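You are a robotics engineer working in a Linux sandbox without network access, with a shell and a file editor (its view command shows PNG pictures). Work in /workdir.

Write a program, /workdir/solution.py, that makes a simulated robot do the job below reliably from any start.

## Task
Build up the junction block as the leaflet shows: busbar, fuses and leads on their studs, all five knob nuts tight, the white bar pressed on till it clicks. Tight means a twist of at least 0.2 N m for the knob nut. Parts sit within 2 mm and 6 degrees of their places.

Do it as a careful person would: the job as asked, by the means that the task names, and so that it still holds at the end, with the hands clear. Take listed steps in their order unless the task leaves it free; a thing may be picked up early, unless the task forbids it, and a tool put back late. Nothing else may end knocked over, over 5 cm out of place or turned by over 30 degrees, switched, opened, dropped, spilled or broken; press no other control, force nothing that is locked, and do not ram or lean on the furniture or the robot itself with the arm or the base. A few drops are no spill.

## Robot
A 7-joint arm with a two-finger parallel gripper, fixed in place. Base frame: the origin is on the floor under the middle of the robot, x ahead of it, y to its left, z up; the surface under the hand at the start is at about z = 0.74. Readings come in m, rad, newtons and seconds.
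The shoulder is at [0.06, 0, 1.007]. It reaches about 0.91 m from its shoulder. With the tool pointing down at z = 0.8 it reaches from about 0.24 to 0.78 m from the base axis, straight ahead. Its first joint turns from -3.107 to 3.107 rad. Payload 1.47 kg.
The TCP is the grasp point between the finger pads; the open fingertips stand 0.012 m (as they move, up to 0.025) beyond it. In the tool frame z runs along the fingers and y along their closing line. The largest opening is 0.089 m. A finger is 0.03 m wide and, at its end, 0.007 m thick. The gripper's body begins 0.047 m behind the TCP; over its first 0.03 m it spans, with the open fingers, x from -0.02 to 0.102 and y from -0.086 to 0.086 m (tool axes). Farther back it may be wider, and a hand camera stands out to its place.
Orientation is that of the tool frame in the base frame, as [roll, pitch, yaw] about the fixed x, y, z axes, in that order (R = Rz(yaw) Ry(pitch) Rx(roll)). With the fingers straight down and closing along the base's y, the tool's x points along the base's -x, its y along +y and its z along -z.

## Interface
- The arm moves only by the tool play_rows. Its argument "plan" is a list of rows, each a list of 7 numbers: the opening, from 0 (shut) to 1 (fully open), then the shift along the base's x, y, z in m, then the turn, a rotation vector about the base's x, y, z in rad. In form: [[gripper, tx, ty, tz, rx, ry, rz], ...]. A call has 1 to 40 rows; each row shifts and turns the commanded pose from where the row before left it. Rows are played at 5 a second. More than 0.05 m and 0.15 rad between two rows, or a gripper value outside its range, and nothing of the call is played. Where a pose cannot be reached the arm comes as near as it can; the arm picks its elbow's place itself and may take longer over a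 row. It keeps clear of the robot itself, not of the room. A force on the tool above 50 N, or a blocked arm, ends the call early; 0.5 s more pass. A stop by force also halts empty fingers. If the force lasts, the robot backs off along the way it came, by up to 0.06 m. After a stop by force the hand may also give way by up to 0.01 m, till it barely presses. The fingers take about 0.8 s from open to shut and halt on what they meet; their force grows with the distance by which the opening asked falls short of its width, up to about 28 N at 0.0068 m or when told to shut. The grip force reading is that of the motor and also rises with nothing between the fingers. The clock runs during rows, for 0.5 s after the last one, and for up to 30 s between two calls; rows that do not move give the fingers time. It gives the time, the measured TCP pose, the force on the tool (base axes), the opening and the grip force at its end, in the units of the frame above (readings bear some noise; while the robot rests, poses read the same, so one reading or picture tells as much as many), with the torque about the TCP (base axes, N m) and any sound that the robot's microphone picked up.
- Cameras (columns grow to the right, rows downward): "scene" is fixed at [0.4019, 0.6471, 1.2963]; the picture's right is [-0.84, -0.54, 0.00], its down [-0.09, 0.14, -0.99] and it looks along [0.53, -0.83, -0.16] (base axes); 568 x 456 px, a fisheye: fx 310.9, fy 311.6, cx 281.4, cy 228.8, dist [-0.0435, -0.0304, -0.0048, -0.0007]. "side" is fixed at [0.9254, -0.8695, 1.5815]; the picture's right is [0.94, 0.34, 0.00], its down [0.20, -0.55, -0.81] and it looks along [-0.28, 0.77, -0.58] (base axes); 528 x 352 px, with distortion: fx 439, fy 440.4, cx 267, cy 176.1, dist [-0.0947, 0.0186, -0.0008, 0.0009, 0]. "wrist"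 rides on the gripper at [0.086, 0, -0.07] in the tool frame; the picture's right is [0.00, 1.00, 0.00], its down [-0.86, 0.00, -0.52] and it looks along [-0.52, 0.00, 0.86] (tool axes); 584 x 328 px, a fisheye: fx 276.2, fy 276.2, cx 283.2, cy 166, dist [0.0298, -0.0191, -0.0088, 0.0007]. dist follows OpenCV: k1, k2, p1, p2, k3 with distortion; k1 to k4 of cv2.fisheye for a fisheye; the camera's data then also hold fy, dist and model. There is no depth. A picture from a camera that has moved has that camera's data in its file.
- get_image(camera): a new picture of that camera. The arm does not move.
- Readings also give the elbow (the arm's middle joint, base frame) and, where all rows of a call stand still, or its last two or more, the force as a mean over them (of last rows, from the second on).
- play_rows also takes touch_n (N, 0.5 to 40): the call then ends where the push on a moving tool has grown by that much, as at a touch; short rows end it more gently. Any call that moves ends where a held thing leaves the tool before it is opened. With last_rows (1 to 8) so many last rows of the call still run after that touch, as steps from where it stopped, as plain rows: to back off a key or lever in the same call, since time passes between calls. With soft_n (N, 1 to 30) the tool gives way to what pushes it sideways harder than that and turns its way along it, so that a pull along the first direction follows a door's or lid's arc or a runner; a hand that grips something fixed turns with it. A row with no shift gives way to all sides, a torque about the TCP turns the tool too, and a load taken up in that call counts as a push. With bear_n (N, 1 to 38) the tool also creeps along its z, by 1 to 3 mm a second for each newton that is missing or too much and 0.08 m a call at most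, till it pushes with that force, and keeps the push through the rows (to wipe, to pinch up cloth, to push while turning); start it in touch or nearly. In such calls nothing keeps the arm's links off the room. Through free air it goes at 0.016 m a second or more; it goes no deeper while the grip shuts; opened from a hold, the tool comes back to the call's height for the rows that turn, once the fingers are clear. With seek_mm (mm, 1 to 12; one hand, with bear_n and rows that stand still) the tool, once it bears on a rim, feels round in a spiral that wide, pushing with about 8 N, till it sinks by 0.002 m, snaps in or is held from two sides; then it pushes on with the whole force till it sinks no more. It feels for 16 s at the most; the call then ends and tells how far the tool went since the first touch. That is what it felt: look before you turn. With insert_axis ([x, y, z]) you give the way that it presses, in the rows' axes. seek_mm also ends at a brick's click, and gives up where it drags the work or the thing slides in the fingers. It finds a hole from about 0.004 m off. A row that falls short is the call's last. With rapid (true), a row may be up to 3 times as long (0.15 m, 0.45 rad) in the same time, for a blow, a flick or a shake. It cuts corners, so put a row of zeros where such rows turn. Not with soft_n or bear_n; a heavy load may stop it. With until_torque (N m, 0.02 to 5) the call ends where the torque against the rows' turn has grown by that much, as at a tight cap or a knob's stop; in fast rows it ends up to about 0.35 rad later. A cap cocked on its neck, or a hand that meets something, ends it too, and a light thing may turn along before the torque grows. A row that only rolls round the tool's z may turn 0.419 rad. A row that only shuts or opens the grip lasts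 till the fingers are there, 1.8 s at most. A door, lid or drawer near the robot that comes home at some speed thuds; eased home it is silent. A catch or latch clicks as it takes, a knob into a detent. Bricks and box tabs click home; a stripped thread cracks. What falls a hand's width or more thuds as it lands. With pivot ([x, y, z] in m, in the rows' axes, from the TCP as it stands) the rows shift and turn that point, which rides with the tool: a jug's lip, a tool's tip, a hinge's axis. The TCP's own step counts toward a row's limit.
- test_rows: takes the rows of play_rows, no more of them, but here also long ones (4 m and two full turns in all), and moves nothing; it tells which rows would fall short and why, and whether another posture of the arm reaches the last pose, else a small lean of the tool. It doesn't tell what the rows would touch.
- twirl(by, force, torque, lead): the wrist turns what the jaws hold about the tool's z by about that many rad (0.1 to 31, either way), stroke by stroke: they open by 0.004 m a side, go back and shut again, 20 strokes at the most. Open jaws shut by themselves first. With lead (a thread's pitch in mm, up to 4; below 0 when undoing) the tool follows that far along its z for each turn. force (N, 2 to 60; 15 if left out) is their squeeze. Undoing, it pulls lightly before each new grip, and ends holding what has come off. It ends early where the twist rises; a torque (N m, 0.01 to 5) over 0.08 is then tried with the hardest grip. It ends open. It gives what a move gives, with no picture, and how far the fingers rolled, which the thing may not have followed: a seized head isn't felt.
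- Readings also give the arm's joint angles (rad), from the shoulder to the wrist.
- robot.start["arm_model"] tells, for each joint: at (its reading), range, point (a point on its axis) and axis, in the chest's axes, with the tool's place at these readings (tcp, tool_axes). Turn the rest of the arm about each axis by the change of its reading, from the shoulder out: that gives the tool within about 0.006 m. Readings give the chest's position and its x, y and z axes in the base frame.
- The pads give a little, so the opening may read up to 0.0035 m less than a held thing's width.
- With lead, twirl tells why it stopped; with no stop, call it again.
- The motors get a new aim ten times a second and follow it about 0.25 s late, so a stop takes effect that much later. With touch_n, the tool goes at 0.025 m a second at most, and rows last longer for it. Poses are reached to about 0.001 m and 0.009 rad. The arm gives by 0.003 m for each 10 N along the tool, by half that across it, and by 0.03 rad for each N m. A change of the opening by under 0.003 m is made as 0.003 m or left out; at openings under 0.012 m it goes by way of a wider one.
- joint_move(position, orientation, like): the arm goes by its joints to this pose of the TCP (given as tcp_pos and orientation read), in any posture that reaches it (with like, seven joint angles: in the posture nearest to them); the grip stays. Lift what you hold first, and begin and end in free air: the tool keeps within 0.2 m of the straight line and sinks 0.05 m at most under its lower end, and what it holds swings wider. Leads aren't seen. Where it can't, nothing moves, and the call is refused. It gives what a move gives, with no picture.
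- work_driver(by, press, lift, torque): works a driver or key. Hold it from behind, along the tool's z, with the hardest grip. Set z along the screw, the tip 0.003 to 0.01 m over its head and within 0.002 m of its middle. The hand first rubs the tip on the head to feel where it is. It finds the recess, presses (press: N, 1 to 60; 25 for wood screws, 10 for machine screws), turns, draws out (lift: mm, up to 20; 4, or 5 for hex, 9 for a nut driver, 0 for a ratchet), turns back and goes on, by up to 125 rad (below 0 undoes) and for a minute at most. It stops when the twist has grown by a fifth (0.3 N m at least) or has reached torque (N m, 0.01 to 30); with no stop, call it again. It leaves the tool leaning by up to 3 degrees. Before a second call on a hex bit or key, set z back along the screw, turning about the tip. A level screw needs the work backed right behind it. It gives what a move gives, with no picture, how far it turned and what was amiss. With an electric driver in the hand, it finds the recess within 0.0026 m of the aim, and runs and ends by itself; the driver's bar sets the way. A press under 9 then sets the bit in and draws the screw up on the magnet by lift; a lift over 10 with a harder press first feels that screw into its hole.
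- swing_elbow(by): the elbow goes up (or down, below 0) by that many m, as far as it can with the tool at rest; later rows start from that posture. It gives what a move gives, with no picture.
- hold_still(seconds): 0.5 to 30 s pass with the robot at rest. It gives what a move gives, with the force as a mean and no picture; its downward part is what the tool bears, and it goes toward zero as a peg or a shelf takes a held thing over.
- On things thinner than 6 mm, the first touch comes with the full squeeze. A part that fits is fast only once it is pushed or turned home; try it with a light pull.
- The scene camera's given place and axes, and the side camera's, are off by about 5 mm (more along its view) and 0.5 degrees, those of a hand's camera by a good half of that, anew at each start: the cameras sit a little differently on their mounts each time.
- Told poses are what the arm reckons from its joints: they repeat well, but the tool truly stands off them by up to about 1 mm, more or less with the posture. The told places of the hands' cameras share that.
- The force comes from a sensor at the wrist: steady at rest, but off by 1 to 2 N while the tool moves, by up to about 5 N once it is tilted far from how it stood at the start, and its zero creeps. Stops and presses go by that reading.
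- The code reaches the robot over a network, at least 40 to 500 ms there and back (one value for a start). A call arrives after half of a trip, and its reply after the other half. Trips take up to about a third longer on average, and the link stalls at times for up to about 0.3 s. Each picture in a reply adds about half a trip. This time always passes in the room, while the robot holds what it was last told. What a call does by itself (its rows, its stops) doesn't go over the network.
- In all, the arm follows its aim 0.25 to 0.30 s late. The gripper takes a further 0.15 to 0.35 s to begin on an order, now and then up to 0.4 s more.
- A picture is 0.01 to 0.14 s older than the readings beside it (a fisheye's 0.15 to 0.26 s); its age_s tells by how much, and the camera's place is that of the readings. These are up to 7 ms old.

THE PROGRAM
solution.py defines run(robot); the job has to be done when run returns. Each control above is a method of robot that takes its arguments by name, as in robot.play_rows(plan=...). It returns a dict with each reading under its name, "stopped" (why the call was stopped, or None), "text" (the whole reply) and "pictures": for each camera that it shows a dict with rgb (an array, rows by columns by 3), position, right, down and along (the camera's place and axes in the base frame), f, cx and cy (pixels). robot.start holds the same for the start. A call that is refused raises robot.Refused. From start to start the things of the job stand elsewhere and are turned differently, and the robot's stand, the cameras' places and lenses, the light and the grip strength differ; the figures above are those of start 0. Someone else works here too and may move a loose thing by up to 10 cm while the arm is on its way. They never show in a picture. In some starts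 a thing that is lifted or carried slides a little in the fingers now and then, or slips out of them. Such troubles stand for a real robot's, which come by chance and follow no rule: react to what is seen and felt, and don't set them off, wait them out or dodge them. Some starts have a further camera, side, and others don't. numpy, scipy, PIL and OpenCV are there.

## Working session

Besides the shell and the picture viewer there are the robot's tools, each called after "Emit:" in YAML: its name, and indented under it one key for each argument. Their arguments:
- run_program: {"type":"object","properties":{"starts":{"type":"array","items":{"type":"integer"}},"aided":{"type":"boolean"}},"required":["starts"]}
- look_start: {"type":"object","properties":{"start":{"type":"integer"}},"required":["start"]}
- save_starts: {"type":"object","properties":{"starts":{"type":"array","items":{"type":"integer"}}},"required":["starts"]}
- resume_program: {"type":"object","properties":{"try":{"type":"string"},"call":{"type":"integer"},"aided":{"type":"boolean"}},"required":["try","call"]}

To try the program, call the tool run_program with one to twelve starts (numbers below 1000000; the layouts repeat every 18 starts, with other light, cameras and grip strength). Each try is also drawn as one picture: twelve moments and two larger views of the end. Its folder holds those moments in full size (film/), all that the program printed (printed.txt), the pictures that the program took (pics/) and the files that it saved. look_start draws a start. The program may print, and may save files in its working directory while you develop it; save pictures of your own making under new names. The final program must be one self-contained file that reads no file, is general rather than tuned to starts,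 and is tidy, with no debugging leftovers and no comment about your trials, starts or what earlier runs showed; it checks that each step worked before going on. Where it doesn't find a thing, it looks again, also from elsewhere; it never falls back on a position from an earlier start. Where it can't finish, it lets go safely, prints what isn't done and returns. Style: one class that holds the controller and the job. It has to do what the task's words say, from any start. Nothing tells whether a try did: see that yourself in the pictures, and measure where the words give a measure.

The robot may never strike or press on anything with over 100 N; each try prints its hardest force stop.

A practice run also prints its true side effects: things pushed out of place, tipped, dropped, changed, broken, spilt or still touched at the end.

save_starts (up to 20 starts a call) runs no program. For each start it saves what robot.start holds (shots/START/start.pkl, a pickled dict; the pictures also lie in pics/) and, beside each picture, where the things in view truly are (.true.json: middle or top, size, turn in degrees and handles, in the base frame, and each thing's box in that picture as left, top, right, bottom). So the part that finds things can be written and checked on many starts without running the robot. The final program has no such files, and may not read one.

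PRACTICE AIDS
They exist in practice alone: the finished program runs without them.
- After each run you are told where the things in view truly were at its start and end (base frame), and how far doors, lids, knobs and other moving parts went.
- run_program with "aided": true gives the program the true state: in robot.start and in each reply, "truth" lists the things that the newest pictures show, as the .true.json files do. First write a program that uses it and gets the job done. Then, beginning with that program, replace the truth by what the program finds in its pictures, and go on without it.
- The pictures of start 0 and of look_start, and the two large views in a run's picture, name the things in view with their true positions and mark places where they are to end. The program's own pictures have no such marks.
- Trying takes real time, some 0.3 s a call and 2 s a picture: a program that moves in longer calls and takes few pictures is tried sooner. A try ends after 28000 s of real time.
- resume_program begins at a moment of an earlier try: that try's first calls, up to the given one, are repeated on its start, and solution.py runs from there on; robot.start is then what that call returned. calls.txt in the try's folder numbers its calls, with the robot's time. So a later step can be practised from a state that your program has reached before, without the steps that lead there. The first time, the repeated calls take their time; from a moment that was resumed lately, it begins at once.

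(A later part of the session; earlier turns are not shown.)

```bash
cd /workdir && sed -n 420,800p src/c_job.py
```

```text
                    heights.add(round(corners[:, 2].max() - self.table_z))
        return [self.table_z + height for height in heights if height < 62]

    def search(self, name, shape, views, area, gain, width, without=None):
        """The best place for the shape among the unexplained patches of its material, or None."""
        known, results = self.scenery(without), []
        attitudes = [turn(z=yaw) for yaw in np.linspace(0, 2 * pi, 72, endpoint=False)]
        if name == 'nut':
            attitudes = [np.eye(4), turn(x=pi)]
        mask = sum(gain[material].clip(0) for material in telling_materials(name)) > 0.35
        for outline in blobs(area, mask, width)[:10]:
            centre, sides, _ = cv2.minAreaRect(outline)
            if max(sides) > 0.4 * shape.radius and norm(centre - SHOULDER[:2]) < 930:
                heights = self.supports(name, [centre], without)
                poses = [resting(shape, attitude, *centre, z) for attitude in attitudes for z in heights]
                step = max(1.5, shape.radius / 40)
                results += match(shape, poses, 25 + 0.3 * shape.radius, step, views, known)[:1]
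        best, best_merit = None, 0
        for result in results:
            if result.news > 0.3 and result.right > 0.55:
                fit = fit_edges(shape, result.pose, views, known[1:], LYING, searches=(3, 2, 1.5))
                if result.news + result.right + fit.support > best_merit:
                    best, best_merit = fit.pose, result.news + result.right + fit.support
        return best

    def read_table(self, views):
        """Finds the table, the block and all that is in the way."""
        area = grid((300, 0, self.table_z), 950, 4)
        mats = blobs(area, mosaic(views, area, [])[1]['mat'] > 0.5, 20)
        if not mats:
            raise RuntimeError('the table was not found')
        (x, y), (length, depth), angle = cv2.minAreaRect(mats[0])
        top = box((4 - length / 2, length / 2 - 4), (4 - depth / 2, depth / 2 - 4), (-1, 0), 'mat')
        self.table = Record(shape=model([top], 200),
                            pose=shift(x, y, self.table_z) @ turn(z=np.radians(angle)))
        self.things = []
        gain = mosaic(views, area, self.scenery())[0]
        pose = self.search('block', SHAPES['block'], views, area, gain, 100)
        if pose is None:
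            raise RuntimeError('the block was not found')
        self.block = self.add('block', SHAPES['block'], pose)
        for outline in blobs(area, gain['white'] > 0.4, 20)[:1]:
            leaflet, centre = leaflet_model('white'), outline.mean(0)
            poses = [resting(leaflet, turn(z=bearing(centre) + yaw), *centre, self.table_z)
                     for yaw in np.arange(-1.4, 1.4, 0.07)]
            pose = match(leaflet, poses, 200, 8, views, self.scenery())[0].pose
            pose = fit_edges(leaflet, pose, views, self.things, (10, 10, *LYING[2:]),
                             searches=(8, 5, 3, 2)).pose
            self.add('leaflet', leaflet_model('any'), pose)
        gain = mosaic(views, area, self.scenery())[0]
        pose = self.search('board', SHAPES['board'], views, area, gain, 30)
        if pose is not None:
            self.add('board', SHAPES['board'], pose)
        gain = mosaic(views, area, self.scenery())[0]
        for outline in blobs(area, gain['any'] * (gain['mat'] == 0) > 0.6, 44):
            corners = cv2.boxPoints(cv2.minAreaRect(outline))
            corners += 12 * (corners - corners.mean(0)) / norm(corners - corners.mean(0), axis=1)[:, None]
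            solid = prism(*[np.c_[corners, np.full(4, z)] for z in (0, 110)], 'any')
            self.add('clutter', model([solid], 10), shift(z=self.table_z))

    def find_parts(self, views):
        """Adds the parts that are not yet known: first the plain ones, then fainter and higher ones."""
        names = [name for name, _ in STEPS] + ['green fuse']
        for height, width in ((10, 12), (10, 7), (30, 7)):
            missing = Counter(names) - Counter(thing.name for thing in self.things)
            if missing:
                area = grid((300, 0, self.table_z + height), 950, 3)
                gain = mosaic(views, area, self.scenery())[0]
            for name in sorted(missing.elements(), key=lambda name: (-SHAPES[name].radius, name)):
                pose = self.search(name, SHAPES[name], views, area, gain, width if name == 'nut' else 7)
                if pose is not None:
                    self.add(name, SHAPES[name], pose)

    def calibrate(self, overview):
        """Measures the block from all sides, and with it how the camera sits on its mount."""
        block = self.block
        views = overview + self.look_over_block()

        def adjust(freedom, searches):
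            fit = fit_edges(block.shape, block.pose, views, self.known(block), freedom,
                            mount_freedom=MOUNT, searches=searches)
            if fit.support < 0.3:
                raise RuntimeError('the block could not be measured')
            block.pose, self.mount = fit.pose, self.mount @ fit.mount
            for view in views:
                view.camera = view.camera @ fit.mount

        adjust((5, 5, 3, *LYING[3:]), np.repeat((14, 10, 7, 5, 3, 2), 3))
        self.opening = 0
        deck = block.pose @ shift(-45, 0, DECK + TIP) @ hand(0)
        if not self.travel(shift(z=35) @ deck) or self.lower(deck, 8, 3) < -7:
            raise RuntimeError('the height of the block could not be felt')
        self.bear(3, 4)
        self.table_z = self.tool[2, 3] - TIP - DECK
        self.rise(45)
        for thing in self.scenery():
            thing.pose[2, 3] = self.table_z
        adjust(LYING, np.repeat((6, 4, 3, 2, 1.5), 2))

    def take_stock(self):
        """Finds everything on the table."""
        views = self.look_around()
        self.balance = colour_balance(views)
        for view in views:
            view.image *= self.balance
        self.read_table(views)
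        self.calibrate(views)
        for thing in self.things:
            fits = [fit_edges(thing.shape, thing.pose @ turn(z=yaw), views, self.known(thing), LYING)
                    for yaw in {'board': (0, pi), 'leaflet': (0,)}.get(thing.name, ())]
            thing.pose = max(fits, key=lambda fit: fit.support).pose if fits else thing.pose
        self.find_parts(views)

    def guesses(self, part, views):
        """Poses near its known place in which the part may lie, each with how far it may be off."""
        shape, known = part.shape, self.scenery(part)
        step = max(0.8, shape.radius / 70)
        may_lean = norm((self.cloud(part) - middle(part))[:, :2], axis=1).min() < shape.radius
        heights = self.supports(part.name, [middle(part)], part)

        def best(attitudes, centre, heights, span, step=step):
            poses = [resting(shape, attitude, *centre[:2], z) for attitude in attitudes for z in heights]
            by_height = {}
            for found in match(shape, poses, span, step, views, known):
                by_height.setdefault(round(carried(found.pose, shape.corners)[:, 2].min()), found)
            return [found for found in by_height.values() if found.score > 0][:5]

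        def spun(attitude, count):
            return [turn(z=yaw) @ attitude for yaw in np.arange(count) * 2 * pi / count]

        if part.name == 'nut':
            leans = [(lean, LYING) for lean in (0, pi, 1.23, pi / 2)]
            leans += [(lean, LOOSE) for lean in (0.35, 0.9, 1.4, 1.9, pi - 0.35) if may_lean]
            return [(found, freedom) for lean, freedom in leans
                    for found in best(spun(turn(y=lean), 16 if lean % pi else 1), middle(part), heights, 16)]
        attitudes = spun(turn(z=bearing(part.pose[:, 0])), 64)[:64 // part.kind.turns]
        if may_lean and part.setbacks:
            leans = [turn(y=slope) for slope in (0, -0.3, 0.3, -0.6, 0.6)] + [turn(x=pi / 2)] * (part.name == 'busbar')
            attitudes = [heading @ lean for heading, lean in product(attitudes, leans)]
            heights = self.table_z + np.arange(0, 61, 15)
        rough = best(attitudes, middle(part), heights, 20 + 0.8 * shape.radius, 2 * step)
        if not rough:
            return []
        rough = Record(shape=shape, pose=rough[0].pose)
        heading, slope = turn(z=bearing(rough.pose[:, 0])), -np.arcsin(rough.pose[2, 0])
        spots = middle(rough) + np.outer(np.linspace(-0.7, 0.7, 5) * shape.radius, rough.pose[:3, 0])
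        stances = [([0], self.supports(part.name, spots, part), LYING)]
        if may_lean:
            heights = {max(lowest(rough) + z, self.table_z) for z in (-8, 0, 8)}
            stances.append((slope + 0.15 * np.arange(-2, 3), heights, LOOSE))
        return [(found, freedom) for roll, (slopes, heights, freedom) in product(part.kind.lists, stances)
                for found in best([turn(z=yaw) @ heading @ turn(y=slope) @ rolled(shape, roll)
                                   for yaw, slope in product((-0.05, 0, 0.05), slopes)], middle(rough), heights, 24)]

    def identify(self, part, views):
        """Works out how the part lies near its known place; tells whether it is there."""
        shape, known, guesses = part.shape, self.scenery(part), self.guesses(part, views)
        step = max(0.8, shape.radius / 70)

        def is_propped(pose):
            return carried(pose, shape.corners)[:, 2].min() > self.table_z - 2.5 and (part.name == 'nut' or all(
                abs(carried(pose - found.pose, shape.corners)[:, 2]).max() > 4.5
                for found, freedom in guesses if freedom is LYING))

        untouched = part.name != 'nut' and not part.setbacks    # then it most likely lies flat
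        fits, doubt = [], 0.25 if untouched else 0.08
        for found, freedom in guesses:
            searches = (8, 6) * (freedom is LOOSE and part.name != 'nut') + (4, 3, 2, 1.5)
            fit = fit_edges(shape, found.pose, views, known[1:], freedom, searches=searches)
            if freedom is LYING or is_propped(fit.pose):
                fit.fill = match(shape, [fit.pose], step, step, views, known)[0]
                fit.merit = (fit.support + fit.fill.right - doubt * (freedom is LOOSE)
                             + fit.fill.score / max(found.score for found, _ in guesses)
                             - 0.15 * (untouched and tilt(fit.pose) > 1))
                fits.append(fit)
        best = max(fits, key=lambda fit: fit.merit, default=None)
        if best and 'lead' in part.name:
            roll = list_angle(with_true_roll(best.pose, views, known[1:], doubt))
            best = max(fits, key=lambda fit: fit.merit - (abs(wrapped(list_angle(fit.pose) - roll)) > 0.6))
        trace('identify', part.name, best, fits, part, self)
        if (best is None or best.support < 0.25 or best.fill.news < 0.15
                or best.fill.right < (0.6 if best.support > 0.45 else 0.7)):
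            return False
        # The bar's top and bottom look alike, so it is taken to lie nearest to its known attitude.
        twins = [best.pose @ half_turn(shape, axis) for axis in np.eye(3) if part.name == 'bar']
        part.pose = min([best.pose, *twins], key=lambda pose: norm((pose - part.pose)[:3, :3]))
        return True

    def whereabouts(self, part, views, area):
        """The likeliest pose of a lost part. One that lies aslope is told only by its colour."""
        gain = mosaic(views, area, self.scenery(part))[0]
        pose = self.search(part.name, part.shape, views, area, gain, 7, part)
        glow = cv2.GaussianBlur(gain[telling_materials(part.name)[0]].clip(0), (0, 0), 10 / area.step)
        _, strength, _, cell = cv2.minMaxLoc(glow)
        if pose is None and strength > 0.24 and part.name != 'nut':
            return resting(part.shape, part.pose, *area.corner + np.multiply(cell, area.step), self.table_z)
        return part.pose if pose is None else pose

    def locate(self, part):
        """Measures the part from close by. If it is gone, looks for it farther and farther off."""
        scopes = ['near', 'wide', 'all']
        for _ in range(6):
            target = middle(part)
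            views = self.look_at(target, 3, 150 + 0.4 * part.shape.radius, part)
            if self.identify(part, views):
                if norm((middle(part) - target)[:2]) < 35:
                    return
            elif scopes:
                scope, area = scopes.pop(0), grid((*target[:2], self.table_z + 10), 220, 2)
                if scope == 'wide':
                    views = self.look_at(target, 3, 320, part)
                elif scope == 'all':
                    views, area = self.look_around(), grid((300, 0, self.table_z + 10), 950, 3)
                part.pose = self.whereabouts(part, views, area)
            else:
                break
        self.things = self.known(part)
        raise RuntimeError('it was not found')

    def fit_grip(self, view, freedom, move=np.eye(4)):
        """Fits the held part to the view, from its known grip, moved between the pads."""
        part, pads = self.held, self.tool @ shift(z=TIP - 5)
        return fit_edges(part.shape, pads @ move @ inv(pads) @ self.tool @ part.grip, [view], [],
                         freedom, pads)

    def check_grip(self, view):
        """Measures anew how the held part sits in the jaws, in case it has slid."""
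        part = self.held
        firm = self.fit_grip(view, FIRM)
        pitches = (0,) if part.name == 'nut' else (-0.08, 0, 0.08)
        freedom = (*FIRM[:2], 3, FIRM[3], 0.06 if any(pitches) else FIRM[4], FIRM[5])
        loose = max((self.fit_grip(view, freedom, shift(z=z) @ turn(y=pitch))
                     for z, pitch in product((0, 3, 6), pitches)), key=lambda fit: fit.support)
        trace('inspect', part, firm, loose, 0, self)
        if loose.support > firm.support + 0.04:
            part.grip = inv(self.tool) @ loose.pose

    # ---------------------------------------------------------------------------------- gripping

    def grasp(self, part, way, cloud):
        """The hand's pose and opening for taking the part in that way, or None if it cannot be had."""
        hold, tip = way.hold, tip_length(way.hold.width)
        point = carried(part.pose, np.add(hold.point, (way.along, 0, 0)))
        square = (shift(*point) @ hand(way.heading, way.pitch)
                  @ shift(12 * max(np.sin(way.pitch), 0) - way.aside, 0, hold.depth - tip))
        floor = max(lowest(part) + way.floor, self.table_z + 0.5)
        tips = carried(square, [(-15, 0, tip), (15, 0, tip)])[:, 2].min()
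        square = shift(z=max(floor - tips, 0)) @ square
        tool = about(point, turn(z=way.skew)) @ square
        if not in_reach(tool) or any(norm((tool - miss) * [30, 30, 30, 1]) < 15 for miss in part.misses):
            return None
        # The jaws square a leaning nut up as they close.
        across = square[:, 1] @ part.pose[:, 2]
        askew = np.cross(square[:3, 1], part.pose[:3, 2]) * across * (1 if abs(across) < 0.7 else -1)
        squared = about(point, turn(*askew)) @ part.pose if part.name == 'nut' else part.pose
        load, skin = Record(shape=part.shape, grip=inv(square) @ squared), carried(part.pose, part.shape.skin)
        snug = next((opening for opening in np.arange(hold.width + 6, FULL_OPENING, 3)
                     if self.clearance(tool, opening, skin) > 2.5), None)
        cloud = cloud[cloud[:, 2] > max(floor, tips) - 0.3]
        for opening in (min(snug + 6, FULL_OPENING), snug) if snug else ():
            room = min(self.clearance(shift(z=z) @ tool, opening, cloud, load if way.skew else None)
                       for z in ((0, 11, 23, 35) if way.pitch else (0,)))
            if room > 1.2 and self.headroom(tool, opening) > 8:
                cost = (max(6 - room, 0) + 3 * (opening == snug) + 3 * abs(way.pitch) + 10 * abs(way.skew)
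                        + abs(way.along) / 30 + 0.3 * abs(arm_state(tool)[3] - 0.7 * arm_state(self.aim)[3]))
                return Record(tool=tool, grip=load.grip, opening=opening, width=hold.width, cost=cost)
        return None

    def grasps(self, part, lists=None, later=False):
        """The grasps on the part that are in reach and clear, the best first, from so many of the
        lists of ways; with later, those that will still be had while the block is built up."""
        cloud = self.cloud(part)
        if later:
            cloud = np.vstack([cloud, carried(self.block.pose, BUILT_UP.skin)])
        cloud = cloud[norm(cloud[:, :2] - middle(part)[:2], axis=1) < 420]
        for ways in ways_to_grip(part)[:lists]:
            yield from sorted(filter(None, (self.grasp(part, way, cloud) for way in ways)),
                              key=lambda grasp: grasp.cost)

    def take_hold(self, part):
        """Grips the part where it was measured."""
        for grasp in self.grasps(part):
            self.opening = grasp.opening
            if self.travel(shift(z=35) @ grasp.tool, grasp.tool):
                break
        else:
            self.drag_out(part)
            raise RuntimeError('it could not be gripped where it lay')
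        view, known = self.look(), self.scenery(part)
        fit = fit_edges(part.shape, part.pose, [view], known[1:], (1, 1, *LYING[2:5], 0.02))
        fill = match(part.shape, [fit.pose], 1, 1, [view], known)
        trace('hover', part, fit, fill, grasp, self)
        if not fill or fill[0].right < 0.55 or fit.support < 0.2:
            raise RuntimeError('it is no longer where it was')
        tool, part.pose = fit.pose @ inv(part.pose) @ grasp.tool, fit.pose
        self.play(straight(self.aim, drawn_in(shift(z=30) @ tool), 10))
        short = self.lower(tool, 0, 4)
        part.misses.append(tool)
        if short > 2.5:
            raise RuntimeError('a finger met something on the way down')
        if short > 0:
            self.play([shift(z=0.3) @ self.aim])
        self.set_opening(0)
        trace('gripped', part, short, self)
        on_edge = part.name != 'nut' and abs(np.sin(2 * list_angle(part.pose))) > 0.4
        if self.width < 2 or abs(self.width - grasp.width) > 2.5 and not on_edge:
            raise RuntimeError('the jaws did not close on it')
        if part.name == 'bar' and abs(self.width - grasp.width) > 1:     # it lies on its other face
            roll = pi / 2 if self.width < grasp.width else -list_angle(part.pose)
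            grasp.grip = grasp.grip @ about(part.shape.middle, turn(x=roll))
        off = carried(inv(tool), self.tool[:3, 3])
        part.grip, part.misses = shift(-off[0], 0, -off[2]) @ grasp.grip, []
        self.held, self.heard = part, ''
        view = self.look()
        if 'lead' in part.name:
            part.grip = inv(self.tool) @ with_true_roll(self.tool @ part.grip, [view], [], 0.1)
        fit = self.fit_grip(view, GRIPPED)
        trace('reference', part, fit, self)
        part.grip = inv(self.tool) @ fit.pose

    def lift(self, part):
        """Lifts the held part, after drawing it out from under anything that hangs over it."""
        cloud, skin = self.cloud(), carried(self.aim @ part.grip, part.shape.skin)
        cloud = cloud[cloud[:, 2] > skin[:, 2].min() + 2]
        tree = cKDTree(cloud)

        def is_clear(x, y):
            moves = [*between(np.array([0, 0, 3]), np.array([x, y, 3]), 4), *((x, y, z) for z in range(8, 40, 5))]
            return all(tree.query(skin + move, distance_upper_bound=2)[0].min() > 2
                       and self.clearance(shift(*move) @ self.aim, self.width, cloud) > 1 for move in moves)

        if not is_clear(0, 0):
            for x, y in islice((aside for aside in (*ring(14, 12), *ring(28, 12)) if is_clear(*aside)), 1):
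                up = shift(z=3) @ self.aim
                self.play([up, *straight(up, shift(x, y) @ up, 5)])
                trace('aside', x, y, self)
        self.rise(35)

    def release(self):
        """Opens the jaws and draws them off."""
        if self.held:
            self.held.pose, self.held = self.tool @ self.held.grip, None
        self.set_opening(self.width + 8)
        back = self.aim @ shift(z=-15)
        goal = drawn_in(shift(z=42 + self.aim[2, 3] - back[2, 3]) @ back)
        self.glide(goal, straight(self.aim, back, 5) + straight(back, goal, 15))

    def resting_pitch(self, part):
        """The pitch of the hand at which the held part would stay as it is set down."""
        if part.name == 'nut' or abs(part.grip[1, 0]) > 0.7:
            upright = np.arctan2(part.grip[0, 2], -part.grip[2, 2])
            pitches = wrapped(upright + np.array([0, -pi / 2, pi / 2, pi]))
        else:
            pitches = wrapped(np.arctan2(part.grip[2, 0], part.grip[0, 0]) + np.array([0, pi]))
        beyond = abs(pitches.clip(*PITCH_LIMITS) - pitches)
        return pitches.clip(*PITCH_LIMITS)[np.argmin(np.maximum(beyond, 0.3))]

    def is_shut_in(self, part):
        """Whether the part can be had now, but hardly once the block is built up."""
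        return (norm(middle(part) - middle(self.block)) < 200 + part.shape.radius
                and not any(self.grasps(part, 2, later=True)) and any(self.grasps(part)))

    def free_patches(self, part, pitch):
        """Places on the table with room for the held part and the fingers, each with a heading for
        the hand, the handiest first."""
        attitude, skin = hand(0, pitch), part.shape.skin
        tips = list(product((-15, 15), (-self.width / 2 - 12, self.width / 2 + 12), [TIP]))
        outline = carried(attitude, np.vstack([carried(part.grip, skin[::len(skin) // 30]), tips]))
        outline = (outline - carried(attitude @ part.grip, part.shape.middle)) @ (1, 1j, 0)
        azimuth, radius, roll = (axis.ravel() for axis in np.meshgrid(
            np.arange(-1.6, 1.6, 0.04), np.arange(380, 730, 20), np.arange(-2.5, 2.6, 0.25)))
        spots = SHOULDER[0] + radius * np.exp(1j * azimuth)
        points = spots[:, None] + np.exp(1j * (azimuth + roll))[:, None] * outline
        points = np.stack([points.real, points.imag, 0 * points.real], -1)
        local = carried(inv(self.table.pose), points)[..., :2]
        room = (self.table.shape.high[:2] - abs(local)).min((1, 2)) - 15
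        gaps = cKDTree(self.cloud()[:, :2]).query(points[room > 8, :, :2], distance_upper_bound=80)[0]
        room[room > 8] = np.minimum(room[room > 8], gaps.min(1))
        strain = abs(abs(roll) - 1.5) if abs(pitch) > 0.4 else abs(roll - arm_state(self.aim)[3] / 2)
        cost = (abs(spots - self.aim[:2, 3] @ (1, 1j)) + 10 * (60 - room).clip(0) + 60 * strain
                + 2 * (radius - 620).clip(0))
```

```bash
cd /workdir && sed -n 800,1145p src/c_job.py; cat src/z_dev.py
```

```text
                + 2 * (radius - 620).clip(0))
        return [(spots[i].real, spots[i].imag, azimuth[i] + roll[i])
                for i in np.argsort(cost) if room[i] > 8]

    def set_down_poses(self, part):
        """The hand's poses that set the held part down where it can be taken up well."""
        pitch, cloud = self.resting_pitch(part), self.cloud()
        for lists, (x, y, heading) in product((1, 2, 0), self.free_patches(part, pitch)[:700]):
            pose = resting(part.shape, hand(heading, pitch) @ part.grip, x, y, self.table_z)
            tool = pose @ inv(part.grip)
            if (in_reach(tool) and self.headroom(tool, self.width) > 8
                    and self.clearance(tool, self.width + 10, cloud) > 6
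                    and (not lists or any(self.grasps(moved(part, pose), lists, later=True)))):
                yield tool

    def put_down(self):
        """Sets the held part down on a free patch of the table."""
        part = self.held
        for tool in islice(self.set_down_poses(part), 40):
            if not self.travel(shift(z=40) @ tool, tool):
                continue
            short = self.lower(tool, 6, 3)
            trace('down', part, short, self)
            if short < 10:
                return self.release()
            self.rise(35)
        raise RuntimeError('there is no room to set it down')

    def touch(self, tool):
        """Lowers the fingertips onto a part that they should meet in that pose."""
        short = self.lower(tool, 5, 2.5)
        trace('wipe', short, self)
        if abs(short) > 4:
            raise RuntimeError('it was not felt where it was seen')

    def touch_poses(self, part, point, attitudes):
        """The hand's poses that set the shut fingertips on a point of the part, clear of all else."""
        cloud = self.cloud(part)
        tools = (shift(*point) @ attitude @ shift(15 * np.sign(attitude[2, 0].round(2)), 0, -TIP)
                 for attitude in attitudes)
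        return [tool for tool in tools if in_reach(tool)
                and all(self.clearance(shift(z=z) @ tool, 0, cloud) > 2 for z in (0, 10, 20, 30))]

    def can_slide(self, part, move):
        """Whether the part has room for that level move."""
        cloud, skin = self.cloud(part), carried(part.pose, part.shape.skin)
        gaps = cKDTree(cloud[cloud[:, 2] > lowest(part) + 2]).query(
            skin + np.linspace(0, 1, 6)[:, None, None] * move, distance_upper_bound=6)[0].min(1)
        return gaps.min() >= min(gaps[0] - 0.5, 4)

    def wipe(self, part, tools, move, follows=1.0):
        """Sets the fingertips on the part in one of the poses and draws them along, so that it follows
        by that share of the move; tells whether the hand had room for it."""
        cloud = self.cloud(part)
        tools = (tool for tool in tools if in_reach(shift(*move) @ tool) and all(
            self.clearance(shift(*share * move) @ tool, 0, cloud) > 2 for share in (1, 0.66, 0.33)))
        self.opening = 0
        for tool in islice(tools, 6):
            if self.travel(shift(z=30) @ tool, tool):
                self.touch(tool)
                self.play(straight(self.aim, shift(*move) @ self.aim, 1.5), still=2, bear_n=6)
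                trace('wiped', (self.tool - tool)[:3, 3], self)
                self.aim, part.pose = self.tool, shift(*follows * move) @ part.pose
                self.rise(35)
                return True
        return False

    def roll_over(self, lead, listing):
        """Rolls a lead onto its ring's face; tells whether there was room for it."""
        heading = bearing(lead.pose[:, 0]) + pi / 2
        move = 2.3 * CABLE * listing * np.array([np.cos(heading), np.sin(heading), 0])
        point = carried(lead.pose, (lead.shape.low[0], 0, CABLE)) + (0, 0, CABLE) - move / 4
        tools = self.touch_poses(lead, point, [hand(heading), hand(heading + pi)])
        return self.can_slide(lead, move / 2) and self.wipe(lead, tools, move, 0.5)

    def tip_over(self, bar, listing):
        """Tips the bar a quarter turn toward upright: one pad is set on the edge of its top, drawn
        outward and pushed down. Tells whether there was room for it."""
        frame = shift(*middle(bar)[:2], lowest(bar)) @ turn(z=bearing(bar.pose[:, 0]) + pi * (listing < 0))
        _, half, height = carried(inv(frame) @ bar.pose, bar.shape.corners).max(0)
        steps = [shift(*frame[:3, :3] @ (0, y, z)) for y, z in ((0, -1), (8.5, -2.5), (10.5, -11))]
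        self.opening, cloud = 40, self.cloud(bar)
        if box_distance(carried(inv(bar.pose), cloud), bar.shape.low, bar.shape.high) < 7:
            return False
        for heading in (0, pi):
            tool = frame @ shift(0, half - 4.5 - self.opening / 2, height + TIP) @ hand(heading)
            if all(in_reach(step @ tool) and self.clearance(step @ tool, self.opening, cloud) > 2
                   for step in steps) and self.travel(shift(z=30) @ tool, tool):
                self.touch(tool)
                stops = [step @ self.aim for step in steps]
                self.play([stops[0], *straight(*stops[:2], 1.5), *straight(*stops[1:], 1.5)], still=1,
                          touch_n=20)
                # Half of the turn is taken as done; the next look tells on which face it lies.
                bar.pose = about(middle(bar), turn(*-pi / 4 * frame[:3, 0])) @ bar.pose
                self.rise(40)
                return True
        return False

    def turn_over(self, part):
        """Turns a lead or a bar that lies on its side or back; tells whether it did."""
        means = {'lead': self.roll_over, 'bar': self.tip_over,
                 'busbar': self.tip_over}.get(part.name.split()[-1])
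        listing = list_angle(part.pose)
        return means and abs(listing) > 0.6 and lowest(part) < self.table_z + 3 and means(part, listing)

    def drag_out(self, part):
        """Drags the part toward where it can be gripped, if there is such a place near by."""
        skin = carried(part.pose, part.shape.skin)
        top = skin[skin[:, 2] > skin[:, 2].max() - 1]
        points = {norm(top - spot, axis=1).argmin() for spot in (top.mean(0), *skin[::len(skin) // 6])}
        points = sorted(top[list(points)], key=lambda point: norm(point - top.mean(0)))
        attitudes = [hand(bearing(middle(part) - SHOULDER) + roll, pitch)
                     for pitch in PITCHES for roll in np.arange(-2.4, 2.5, 0.3)]
        tools = [tool for point in points for tool in self.touch_poses(part, point, attitudes)]
        for length, (x, y) in product((25, 50, 90, 12) if tools else (), ring(1, 12)):
            move = carried(turn(z=bearing(part.pose[:, 0])), (length * x, length * y, 0))
            if (self.can_slide(part, move) and any(self.grasps(moved(part, shift(*move) @ part.pose), 3))
                    and self.wipe(part, tools, move)):
                return

    # -------------------------------------------------------------------------------- assembling

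    def seat_poses(self, part, place):
        """The hand's poses that bring the held part to its place, the best first."""
        cloud, turns = self.cloud(), part.kind.turns
        if part.name == 'nut' and (abs(carried(part.grip, HOLDS['nut'].point)[0]) > 1.5
                                   or part.grip[2, 2] > -np.cos(0.05)):
            return []
        wanted = 2.5 if part.name == 'nut' else 0
        tools = [place @ turn(z=2 * pi * k / turns) @ inv(part.grip) for k in range(turns)]
        tools = [leaned_in(tool, place[:3, 3], part.kind.hover + 12) for tool in tools
                 if tilt(tool) > pi - 0.2 and norm(overreach(tool)) < 8]
        tools = [tool for tool in tools if in_reach(tool)]
        tools.sort(key=lambda tool: abs(arm_state(tool)[3] - wanted))
        return [tool for tool in tools[:3]
                if self.clearance(shift(z=3.5) @ tool, self.width + 6, cloud) > 0.5]

    def thread_on(self, part, place):
        """Lowers the held part onto its studs or pins; tells whether its grip allowed that."""
        hover, rest = part.kind.hover, part.kind.rest
        if not any(self.travel(shift(z=hover) @ tool, tool) for tool in self.seat_poses(part, place)):
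            return False
        for nudge in NUDGES if part.name == 'nut' else NUDGES[:2]:
            view = self.look()
            self.check_grip(view)
            part.pose = self.tool @ part.grip
            block = fit_edges(self.block.shape, self.block.pose, [view], self.known(self.block), SETTLED,
                              searches=(2, 1.5))
            target = block.pose @ inv(self.block.pose) @ place @ shift(*nudge)
            tool = min(self.seat_poses(part, target), key=lambda tool: norm(tool - self.aim), default=None)
            if tool is None or norm(rotation_vector(tool @ inv(self.aim))) > 0.5:
                return False
            self.play(straight(self.aim, shift(z=hover - 2) @ tool, 10))
            short = self.lower(tool, 2, 3)
            trace('thread', part, short, block, target, self)
            if short > rest and part.name != 'nut':
                self.play([], still=6, bear_n=3, seek_mm=3)
                self.aim, short = self.tool, self.tool[2, 3] - tool[2, 3]
                trace('thread', part, short, block, target, self)
            if short < rest and (part.name != 'nut' or self.start_thread()):
                part.pose = self.aim @ part.grip
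                return True
            self.glide(shift(z=hover) @ tool)
        return False

    def stroke(self, start, angle):
        """The poses that turn a nut down its thread by the angle."""
        return [start @ turn(z=part * angle) @ shift(z=part * angle / (2 * pi) * THREAD)
                for part in np.arange(1, 13) / 12]

    def start_thread(self):
        """Turns the nut onto its stud and tries with a light pull whether the thread has taken."""
        start = self.aim
        free = self.play(self.stroke(start, STROKE), bear_n=4, until_torque=0.15)
        self.bear(1, 2)
        turned = self.aim
        fast = not self.play(straight(turned, shift(z=4) @ turned, 1), touch_n=3)
        trace('start', free, fast, (self.tool - start)[2, 3], (turned - start)[2, 3], self)
        if fast and self.reply['stopped'] and 'left the tool' in self.reply['stopped']:
            raise RuntimeError('it slipped out of the jaws')
        self.aim = shift(z=self.tool[2, 3] - turned[2, 3]) @ turned
        if fast and free:
            return True
        angle = (arm_state(start)[3] - arm_state(turned)[3]) % (2 * pi)
        self.play(self.stroke(self.aim, -angle))
        return False

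    def run_down(self, nut, place):
        """Runs the started nut down its stud in long strokes."""
        left = nut.pose[2, 3] - place[2, 3]
        end = self.aim @ shift(*carried(nut.grip, HOLDS['nut'].point)[:2])
        self.held = None
        while left > 1.6:
            self.set_opening(self.width + 8)
            self.glide(end)
            self.play([end @ turn(z=-part * STROKE) for part in np.arange(1, 13) / 12])
            self.set_opening(0)
            if abs(self.width - HOLDS['nut'].width) > 2.5:
                raise RuntimeError('it came off its stud')
            turned = self.play(self.stroke(self.aim, STROKE), until_torque=0.15)
            trace('stroke', left, turned, place, self)
            if not turned:
                break
            end, left = self.aim, left - STROKE / (2 * pi) * THREAD

    def tighten(self, place):
        """Turns the nut between the jaws till it is tight."""
        self.held = None
        for _ in range(5):
            self.note(self.robot.twirl(by=12, force=15, lead=THREAD, torque=0.3))
            self.aim, self.opening = self.tool, self.width
            trace('twirl', place, self)
            if 'torque asked for' in self.reply['text']:
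                return self.rise(40)
        raise RuntimeError('it did not come tight')

    def press_home(self, bar, place):
        """Lets go of the bar on its pins and presses it down with shut fingers till it clicks."""
        self.release()
        self.set_opening(0)
        for along, force in ((0, 31), (0, 38), (-55, 34), (55, 34)):
            point = place @ shift(along, 0, bar.shape.high[2] + TIP)
            tool = min((point @ hand(heading) for heading in (0, pi)), key=lambda tool: norm(tool - self.aim))
            self.glide(shift(z=15) @ tool)
            self.lower(tool, 4, 4)
            self.bear(force, 9)
            trace('press', force, self.heard, tool, self)
            if 'snap' in self.heard or 'click' in self.heard:
                self.rise(20)
                return self.set_opening(40)
        bar.pose = place @ half_turn(bar.shape, (1, 0, 0))
        raise RuntimeError('it did not click, so it is taken to lie upside down')

    def is_seated(self, part, place):
        """Looks whether the part sits in its place."""
        view, known = self.look(), self.scenery(part)
        fit = fit_edges(part.shape, place, [view], known[1:], LYING)
        fill = match(part.shape, [fit.pose], 1, 1, [view], known)
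        error = inv(place) @ fit.pose
        trace('seated', part, fit, fill, error, self)
        return (bool(fill) and fill[0].right > 0.65 and fit.support > 0.15 and norm(error[:3, 3]) < 3
                and (part.name == 'nut' or abs(bearing(error[:, 0])) < 0.05))

    def next_part(self, name, place):
        """The loose part to take next for the step: a nut left on its stud, a part that would get
        shut in, or else the nearest of that name. None if there is none."""
        loose = [thing for thing in self.things
                 if not thing.done and thing.name in (later for later, _ in self.to_do)]
        parts = ([part for part in loose if is_on_stud(part, place)]
                 or [part for part in loose if part.setbacks < 3 and self.is_shut_in(part)]
                 or [part for part in loose if part.name == name])
        return min(parts, default=None, key=lambda part: norm(middle(part) - self.block.pose[:3, 3])
                   + 300 * (tilt(part.pose) > 2) + 1000 * (part.setbacks // 3))

    def attempt(self, part, name, place):
        """Works on the part for the step of that name; tells whether the step is then done."""
        self.locate(part)
        if self.turn_over(part):
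            return False
        self.take_hold(part)
        if not is_on_stud(part, place):
            self.lift(part)
            if part.name != name or not self.thread_on(part, place):
                self.put_down()
                return False
            if name == 'nut':
                self.run_down(part, place)
        if name == 'nut':
            self.tighten(place)
        elif name == 'bar':
            self.press_home(part, place)
        else:
            self.release()
        if not self.is_seated(part, place):
            raise RuntimeError('it does not sit in its place')
        part.pose, part.done = place, True
        return True

    def install(self, name, seat):
        """Puts one part in its place."""
        place, part, setback, searches = self.block.pose @ seat, None, None, 0
        for _ in range(20):
            try:
                if setback:
                    self.let_go()
                    setback = None
                self.unwind()
                part = self.next_part(name, place)
                if part:
                    if self.attempt(part, name, place):
                        return
                elif searches < 4:
                    searches += 1
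                    self.find_parts(self.look_around() if searches % 2 else self.look_over_block())
                else:
                    setback = 'it was not found'
                    break
            except (RuntimeError, self.robot.Refused) as error:
                setback = error
                if part:
                    part.setbacks += 1
                print(f'{name}: {error}')
        raise RuntimeError(f'{name}: {setback or "it could not be brought onto its place"}')

    def let_go(self):
        """Frees the hand after a setback."""
        part = self.held
        if part and self.width < 1.2:
            x, y, _ = carried(self.tool @ part.grip, part.shape.middle)
            part.pose, self.held = resting(part.shape, self.tool @ part.grip, x, y, self.table_z), None
        if self.held:
            self.rise(20)
            self.put_down()
        elif self.tool[2, 3] < self.table_z + 160:
            self.release()

    def withdraw(self):
        """Leaves the hand empty and clear of the work."""
        if self.held or self.opening == 0:
            try:
                self.let_go()
            except (RuntimeError, self.robot.Refused):
                if self.held:
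                    self.lower(self.aim, self.aim[2, 3] - self.table_z, 3)
                self.set_opening(self.width + 8)
        self.play(straight(self.aim, shift(z=60) @ self.aim, 30))

    def run(self):
        try:
            self.take_stock()
            while self.to_do:
                self.install(*self.to_do[0])
                self.to_do.pop(0)
        except (RuntimeError, self.robot.Refused) as error:
            print(f'Stopped: {error}. Not done:', ', '.join(name for name, _ in self.to_do))
        else:
            print('The junction block is built up.')
        self.withdraw()


def run(robot):
    JunctionBlockJob(robot).run()


# ---- development only
import pickle, time, traceback, sys, zlib
np.set_printoptions(precision=2, suppress=True, linewidth=200)
LOG = []
TRACE = []
SNAP = []
OUT = [None]


def say(*a):
    OUT[0].write(' '.join(str(x) for x in a) + '\n'); OUT[0].flush()


def p6(T):
    return f'[{T[0,3]:.1f} {T[1,3]:.1f} {T[2,3]:.1f} | {np.degrees(rotation_vector(T)).round(1)}]'


def true_error(name, pose, frame=np.eye(4)):
    truth = next((e[2]['truth'] for e in LOG[::-1] if e[0] == 'get_image' and e[2].get('truth')), [])
    words = name.replace('bar', 'clamp').replace('busclamp', 'busbar').split()
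    c = carried(pose, SHAPES[name].middle)
    cand = [t for t in truth if all(w in t['name'] for w in words) and 'board' not in t['name']]
    if not cand: return ''
    t = min(cand, key=lambda t: norm(1000 * np.array(t['centre']) - c))
    return f'TRUE {((1000 * np.array(t["centre"]) - c) @ frame[:3, :3]).round(1)} tilt {t.get("tilt")}'


def trace(tag, *a):
    J = a[-1]; r = J.reply; head = f'#{len(LOG)} t={r["t"]:.0f} {tag}'
    F = f'F={np.round(r.get("mean force", r["ft_force"]), 1)} Tz={r["ft_torque"][2]:.2f} w={J.width:.1f}'
    if tag == 'identify':
        b = a[1]
        say(head, a[0], 'none' if b is None else f'at {carried(b.pose, SHAPES[a[0]].middle).round(1)} yaw {np.degrees(bearing(b.pose[:,0])):.0f} tilt {np.degrees(tilt(b.pose)):.1f} list {np.degrees(list_angle(b.pose)):.0f} sup {b.support:.2f} right {b.fill.right:.2f} news {b.fill.news:.2f}',
            [(int(np.degrees(tilt(f.pose))), round(float(f.merit), 2)) for f in sorted(a[2], key=lambda f: -f.merit)][:3], '' if b is None else true_error(a[0], b.pose))
        if b is not None: TRACE.append((len(LOG), tag, a[0], b.pose))
        SNAP.append((len(LOG), [(t.name, t.pose.copy(), t.done, t is a[3]) for t in J.things], a[3].setbacks))
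    elif tag in ('inspect', 'reference'):
        part = a[0]; pads = J.tool @ shift(z=TIP - 5); fits = [f for f in a[1:3] if hasattr(f, 'support')]
        d = [p6(inv(pads) @ f.pose @ inv(J.tool @ part.grip) @ pads) + f' {f.support:.2f}' for f in fits]
        say(head, *d, f'px {a[3]:.1f}' if tag == 'inspect' else '', f'w={J.width:.1f}', true_error(part.name, J.tool @ part.grip, J.tool))
        TRACE.append((len(LOG), tag, part.name, fits[-1].pose)); TRACE.append((len(LOG), tag + '0', part.name, J.tool @ part.grip))
    elif tag == 'hover':
        part, fit, fill, g = a[:4]
        say(head, (carried(fit.pose, part.shape.middle) - middle(part)).round(2), f'sup {fit.support:.2f} right {fill[0].right if fill else -1:.2f} cost {g.cost:.1f} state {arm_state(g.tool)} q7 {r["joint angles"][6]}')
        TRACE.append((len(LOG), tag, part.name, fit.pose))
    elif tag in ('gripped', 'down'):
        say(head, f'short {a[1]:.1f}', F, arm_state(J.aim) if tag == 'down' else '')
    elif tag == 'thread':
        part, short, block, target = a[:4]
        say(head, f'short {short:.1f} block {(block.pose - J.block.pose)[:2, 3]} sup {block.support:.2f} off {((J.tool @ part.grip) - target)[:3, 3]}', F)
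    elif tag == 'seated':
        part, fit, fill, error = a[:4]
        say(head, part.name, p6(error), f'sup {fit.support:.2f} right {fill[0].right if fill else -1:.2f}'); TRACE.append((len(LOG), tag, part.name, fit.pose))
    elif tag in ('stroke', 'twirl', 'press'):
        extra = [l for l in r['text'].split('\n') if l.startswith(('heard', 'fingers', 'strokes'))]
        say(head, *[round(float(x), 1) if isinstance(x, float) else x for x in a[:-2]], (J.tool - a[-2])[:3, 3], F, (r['stopped'] or '')[:70], extra)
    else:
        say(head, *[round(float(x), 1) if isinstance(x, float) else x for x in a[:-1]], F)


class Recorder:
    def __init__(s, robot):
        s.robot = robot; s.start = dict(robot.start); s.Refused = robot.Refused
        if 'tcp_pos' not in s.start: s.start.update({k: v for k, v in robot.hold_still(seconds=0.5).items() if k != 'pictures'})
        if 'wrist' not in (s.start.get('pictures') or {}): s.start['pictures'] = robot.get_image(camera='wrist')['pictures']

    def __getattr__(s, name):
        def call(**k):
            r = getattr(s.robot, name)(**k)
            LOG.append((name, k, r))
            if name != 'test_rows' and name != 'get_image':
                odd = [l for l in r['text'].split('\n') if l.startswith('heard')]
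                if odd or (r['stopped'] and 'as much as was asked' not in r['stopped']):
                    say(f'#{len(LOG)} t={r["t"]:.0f} !!', name, (r['stopped'] or '')[:160], odd, r['tcp_pos'], r['grip_width'])
            elif name == 'test_rows' and 'would fall short' in r:
                say(f'#{len(LOG)} test_rows', str(r['would fall short'])[:200])
            return r
        return call


def run(robot):
    import builtins
    OUT[0] = open('trace.txt', 'w')
    globals()['print'] = lambda *a: (say(f'#{len(LOG)} PRINT', *a), builtins.print(*a))
    t = time.process_time()
    job = JunctionBlockJob(Recorder(robot))
    try:
        script(job) if 'script' in globals() else job.run()
    except Exception:
        say(traceback.format_exc()); builtins.print(traceback.format_exc()[-600:])
    finally:
        say('cpu', time.process_time() - t, 'table', job.table_z, 'mount', p6(job.mount), 'block', job.block and p6(job.block.pose))
        pickle.dump(dict(start=job.robot.start, log=LOG, trace=TRACE, snap=SNAP, mount=job.mount, balance=job.balance, things=[(t.name, t.pose, t.done) for t in job.things], table=job.table_z, state={k: getattr(job, k) for k in ('things', 'table', 'block', 'mount', 'balance', 'table_z')}), open('log.pkl', 'wb'))
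```

```bash
cd /workdir && ls runs | tail -30 && cat dev/f.sh && cat dev/t70.py && cat dev/lib.py && dev/f.sh runs/060_start155 380 440
```

```text
058_start1103
058_start1104
058_start1116
058_start1141
058_start1144
058_start1170
058_start1179
058_start135
059_start137
059_start138
059_start139
059_start140
059_start141
059_start142
059_start143
059_start144
059_start145
059_start146
059_start147
059_start148
060_start150
060_start153
060_start154
060_start155
060_start156
060_start157
060_start159
060_start160
060_start161
060_start163
#!/bin/bash
awk -v a=$2 -v b=$3 '{n=substr($1,2)+0} n>=a && n<=b' /workdir/runs/$1/trace.txt | grep -v test_rows | cut -c1-${4:-220}
import sys; sys.path.insert(0,'/workdir/dev')
from lib import *
ims=[]
for a in sys.argv[1:]:
    run,n=a.split(':'); R=load_run(run); J,part,V=snap_job(R,int(n)); t=time.process_time()
    print(a,J.identify(part,V),'%.0fs'%(time.process_time()-t))
    for v in V:
        im=overlay(v,[part],sc=1.5,crop=False,known=J.things)
        c=(project(v,middle(part))*1.5).astype(int); c=np.array(im.shape[1::-1])-c; lo=np.clip(c-(290,150),0,np.array(im.shape[1::-1])-(580,300))
        ims.append(label(im[lo[1]:lo[1]+300,lo[0]:lo[0]+580],a[4:]))
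tile(ims)
import sys,glob,json,pickle,time,os
import numpy as np, cv2
np.set_printoptions(precision=2,suppress=True,linewidth=160)
src=''.join(open(f).read() for f in sorted(glob.glob('/workdir/src/[a-y]_*.py')))
_t=f'/workdir/dev/sol{os.getpid()}.tmp'; open(_t,'w').write(src); os.replace(_t,'/workdir/dev/sol.py')
sys.path.insert(0,'/workdir/dev')
from sol import *
import sol
def tool_of(r):
    o=r['orientation']; return shift(*1000*np.array(r['tcp_pos']))@turn(z=o[2])@turn(y=o[1])@turn(x=o[0])
def log_views(path,idx=None,mount=np.eye(4),bal=None):
    L=pickle.load(open(path,'rb')); L=L if idx is None else [L[i] for i in idx]
    V=[make_view(e['pic'],tool_of(e['state']),e['state']['grip_width']*1e3,np.ones(3,np.float32),mount) for e in L]
    b=colour_balance(V) if bal is None else bal
    for v in V: v.image*=b
    return V,L
def survey(n): return log_views(glob.glob(f'/workdir/runs/00[678]_start{n}/log.pkl')[0])
def truths(n):
    out=[]
    lists=[e['truth'] or [] for e in pickle.load(open(glob.glob(f'/workdir/runs/00[678]_start{n}/log.pkl')[0],'rb'))]
    for l in lists:
        for t in l:
            if not any(o['name']==t['name'] and norm(np.subtract(o['centre'],t['centre']))<.01 for o in out): out.append(t)
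    return out
def overlay(view,things,sc=2,crop=True,pad=15,known=(),gamma=.7):
    im=cv2.resize((255*(view.image[:,:,::-1].clip(0,255)/255.)**gamma).astype(np.uint8),None,fx=sc,fy=sc,interpolation=cv2.INTER_CUBIC); al=[]
    for t in things:
        m=visible_marks(view,t,[k for k in known if k is not t])
        if len(m):
            uv=project(view,carried(t.pose,m[:,:3])); al.append(uv)
            for u,v in (uv+.5)*sc-.5: cv2.circle(im,(int(round(u)),int(round(v))),0,(255,0,255),-1)
    if crop and al:
        uv=np.vstack(al); lo=np.maximum((uv.min(0)-pad)*sc,0).astype(int);hi=((uv.max(0)+pad)*sc).astype(int); im=im[lo[1]:hi[1],lo[0]:hi[0]]
    return np.ascontiguousarray(im[::-1,::-1])
def label(im,s): return cv2.putText(np.ascontiguousarray(im),str(s),(3,16),0,.55,(0,255,255),2)
def tile(ims,name='/workdir/v/a.png',W=1800):
    rows=[[]];w=0
    for im in ims:
        if w+im.shape[1]>W and rows[-1]: rows.append([]);w=0
        rows[-1].append(im[:,:W]);w+=im.shape[1]
    out=[]
    for r in rows:
        h=max(i.shape[0] for i in r);out.append(np.hstack([np.pad(i,((0,h-i.shape[0]),(0,0),(0,0))) for i in r]))
    w=max(r.shape[1] for r in out)
    cv2.imwrite(name,np.vstack([np.pad(r,((0,0),(0,w-r.shape[1]),(0,0))) for r in out]))
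PAL=np.array([(60,110,60),(0,0,0),(60,60,60),(255,255,255),(150,150,150),(0,255,255),(255,0,0),(0,0,255),(0,255,0),(0,110,220),(255,0,255)],np.uint8)
def classes(im):
    o=material_odds(im)[...,:-1].copy(); o[...,4]*=0; return PAL[o.argmax(2)]
def load_run(path):
    path=glob.glob(f'/workdir/runs/{path}')[0]
    return pickle.load(open(path+'/log.pkl','rb'))
def run_view(R,i,mount=None):
    """view of call number i (1-based as in trace)"""
    log=R['log']; assert log[i-1][0]=='get_image',log[i-1][0]
    st=next((e[2] for e in log[:i-1][::-1] if 'tcp_pos' in e[2]),R['start'])
    v=make_view(log[i-1][2]['pictures']['wrist'],tool_of(st),st['grip_width']*1e3,R['balance'],R['mount'] if mount is None else mount)
    v.tool=tool_of(st); v.width=st['grip_width']*1e3
    return v
def p6(T): return f'[{T[0,3]:.2f} {T[1,3]:.2f} {T[2,3]:.2f} | {np.degrees(rotation_vector(T)).round(2)}]'
def job_of(R,done_only=False):
    J=JunctionBlockJob(Record(start=R['start'])); S=R['state']
    J.table,J.mount,J.balance,J.table_z=S['table'],S['mount'],S['balance'],S['table_z']
    for t in S['things']:
        a=J.add(t.name,leaflet_model('any') if t.name=='leaflet' else SHAPES.get(t.name,t.shape),t.pose.copy()); a.done=t.done
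        if t.name=='block': J.block=a
    return J
def tr(tag,*a):
    if tag=='identify':
        b=a[1]; print('  identify',a[0],None if b is None else (carried(b.pose,SHAPES[a[0]].middle).round(1),'tilt %.0f sup %.2f right %.2f news %.2f'%(np.degrees(tilt(b.pose)),b.support,b.fill.right,b.fill.news)),[(int(np.degrees(tilt(f.pose))),round(float(f.pose[2,3])),round(float(f.support),2),round(float(f.merit),2)) for f in sorted(a[2],key=lambda f:-f.merit)][:4])
sol.trace=tr
def snap_job(R,n):
    """the job as it stood at the identify of call n, the part and its views"""
    _,things,setbacks=[s for s in R['snap'] if s[0]==n][0]
    J=job_of(R); shapes={t.name:t.shape for t in J.things}; J.things=[t for t in J.things if t.name in('block','clutter')]
    for name,pose,done,own in things:
        if name not in('block','clutter'):
            t=J.add(name,shapes.get(name) or SHAPES[name],pose.copy()); t.done=done
            if own: part=t; t.setbacks=setbacks
    imgs=[i+1 for i,e in enumerate(R['log'][:n]) if e[0]=='get_image'][-3:]
    return J,part,[run_view(R,i) for i in imgs]awk: fatal: cannot open file `/workdir/runs/runs/060_start155/trace.txt' for reading: No such file or directory
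```

```bash
cd /workdir && dev/f.sh 060_start155 385 440 260; cat runs/060_start155/printed.txt | tail -20; cat dev/tests/nuts.py
```

```text
#400 t=692 identify nut at [ 413.  -233.9  753. ] yaw 90 tilt 90.0 list 8 sup 0.39 right 0.88 news 0.81 [(89, 2.25), (70, 1.96), (0, 1.29)] TRUE [ 0.  -0.1 -0. ] tilt 90
#403 t=697 hover [ 0.02 -0.07  0.  ] sup 0.31 right 0.93 cost 0.3 state [ -0.6  414.48 773.05   0.46   0.     0.  ] q7 -0.517
#406 t=702 gripped short 0.0 F=[0.2 0.1 0.4] Tz=0.00 w=27.3 
#407 t=702 reference [0.3 0.1 0.0 | [ 0. -0.  0.]] 0.17  w=27.3 TRUE [ 0.1 -0.1  0. ] tilt 90
#411 t=711 down short 11.2 F=[-0.9  0.9  2.2] Tz=-0.12 w=27.3 [ -0.68 383.75 765.     0.79   0.77  -0.76]
#415 t=724 down short 10.9 F=[0.2 0.9 0.3] Tz=0.00 w=27.3 [ -0.74 373.54 764.7   -1.31  -1.04  -0.28]
#418 t=730 !! play_rows stopped in row 13: the held thing left the tool; the commanded pose is now the measured one ['heard: thud'] [0.3399, -0.2531, 0.8085] 0.0
#418 PRINT nut: a move ended early (stopped in row 13: the held thing left the tool; the commanded pose is now the measured one)
#419 t=731 !! play_rows  ['heard: thud'] [0.3397, -0.2533, 0.8083] 0.0081
#423 t=739 unwind [1.424, 0.829, -1.665, 2.822, 1.143, 0.332, -0.03] [-0.689, -0.131, -0.031, 1.888, -0.003, 1.386, 0.003] F=[ 0.3  0.5 -0.2] Tz=-0.01 w=8.1
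#432 t=752 identify nut none [] 
nut: dropped (practice)
nut: dropped (practice)
nut: a move ended early (stopped in row 6: the held thing left the tool; the commanded pose is now the measured one)
nut: a move ended early (stopped in row 13: the held thing left the tool; the commanded pose is now the measured one)
nut: it was not found
nut: dropped (practice)
nut: dropped (practice)
The junction block is built up.


def script(J):
    """Practice only: lets nuts fall round the built-up block, each time that one is ready to go on."""
    rng = np.random.default_rng(zlib.crc32(J.robot.start['pictures']['wrist']['rgb'].tobytes()))
    thread_on, left = J.thread_on, [4]

    def drop(part, place):
        if part.name == 'nut' and left[0] and J.seat_poses(part, place):
            left[0] -= 1
            while True:
                l = rng.uniform((-215, -140), (70, 140))
                if not (-150 < l[0] < -60 and abs(l[1]) < 85) or rng.random() < 0.3: break
            point = carried(J.block.pose, (*l, rng.uniform(128, 140)))
            if J.travel(drawn_in(shift(*point) @ hand(bearing(point - SHOULDER) + rng.uniform(-1, 1)))):
                J.set_opening(45); J.set_opening(0)
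                say(f'#{len(LOG)} DROP nut over', l.round())
                raise RuntimeError('dropped (practice)')
        return thread_on(part, place)
    J.thread_on = drop
    J.to_do = J.to_do[:7] + J.to_do[-1:]
    next_part = J.next_part
    J.next_part = lambda name, place: next((t for t in J.things if name == 'nut' == t.name and t.setbacks and not t.done), None) or next_part(name, place)
    J.install = lambda name, seat, install=J.install: persist(install, name, seat, left)
    J.run()


def persist(install, name, seat, left):
    try:
        install(name, seat)
    except RuntimeError as error:
        if 'could not be brought' not in str(error) and 'practice' not in str(error): raise
        install(name, seat)
```

```bash
cd /workdir && dev/f.sh 060_start150 325 365 260; dev/f.sh 060_start157 380 410 260;  dev/f.sh 060_start160 285 320 260
```

```text
#334 t=652 identify nut at [392.4  12.1 753.8] yaw 0 tilt 0.0 list 0 sup 0.37 right 0.90 news 0.83 [(0, 2.22), (7, 2.11), (46, 1.93)] TRUE [-0.4 -0.1  0.2] tilt 0
#337 t=660 hover [0.08 0.37 0.  ] sup 0.56 right 0.45 cost 6.9 state [  0.04 332.66 780.5   -0.37   0.     0.  ] q7 0.283
#337 PRINT nut: it is no longer where it was
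#348 t=679 identify nut at [392.4  12.5 753.8] yaw -0 tilt 0.0 list -0 sup 0.38 right 0.90 news 0.84 [(0, 2.22), (8, 2.09), (47, 1.94)] TRUE [-0.4 -0.5  0.2] tilt 0
#351 t=687 hover [-0.29 -0.2   0.  ] sup 0.57 right 0.45 cost 7.3 state [  0.04 332.68 780.5   -0.38   0.     0.  ] q7 0.293
#351 PRINT nut: it is no longer where it was
#362 t=706 identify nut at [392.4  12.6 753.7] yaw 0 tilt 0.0 list -0 sup 0.42 right 0.89 news 0.82 [(0, 2.26), (8, 2.13), (45, 1.93)] TRUE [-0.4 -0.6  0.3] tilt 0
#365 t=710 hover [ 0.4  -0.77  0.  ] sup 0.40 right 0.93 cost 7.4 state [  0.04 332.65 780.5    2.51   0.     0.  ] q7 -2.489
#388 t=852 identify nut none [] 
#397 t=869 identify nut none [] 
#295 t=515 identify nut none [] 
#304 t=527 identify nut none [] 
```

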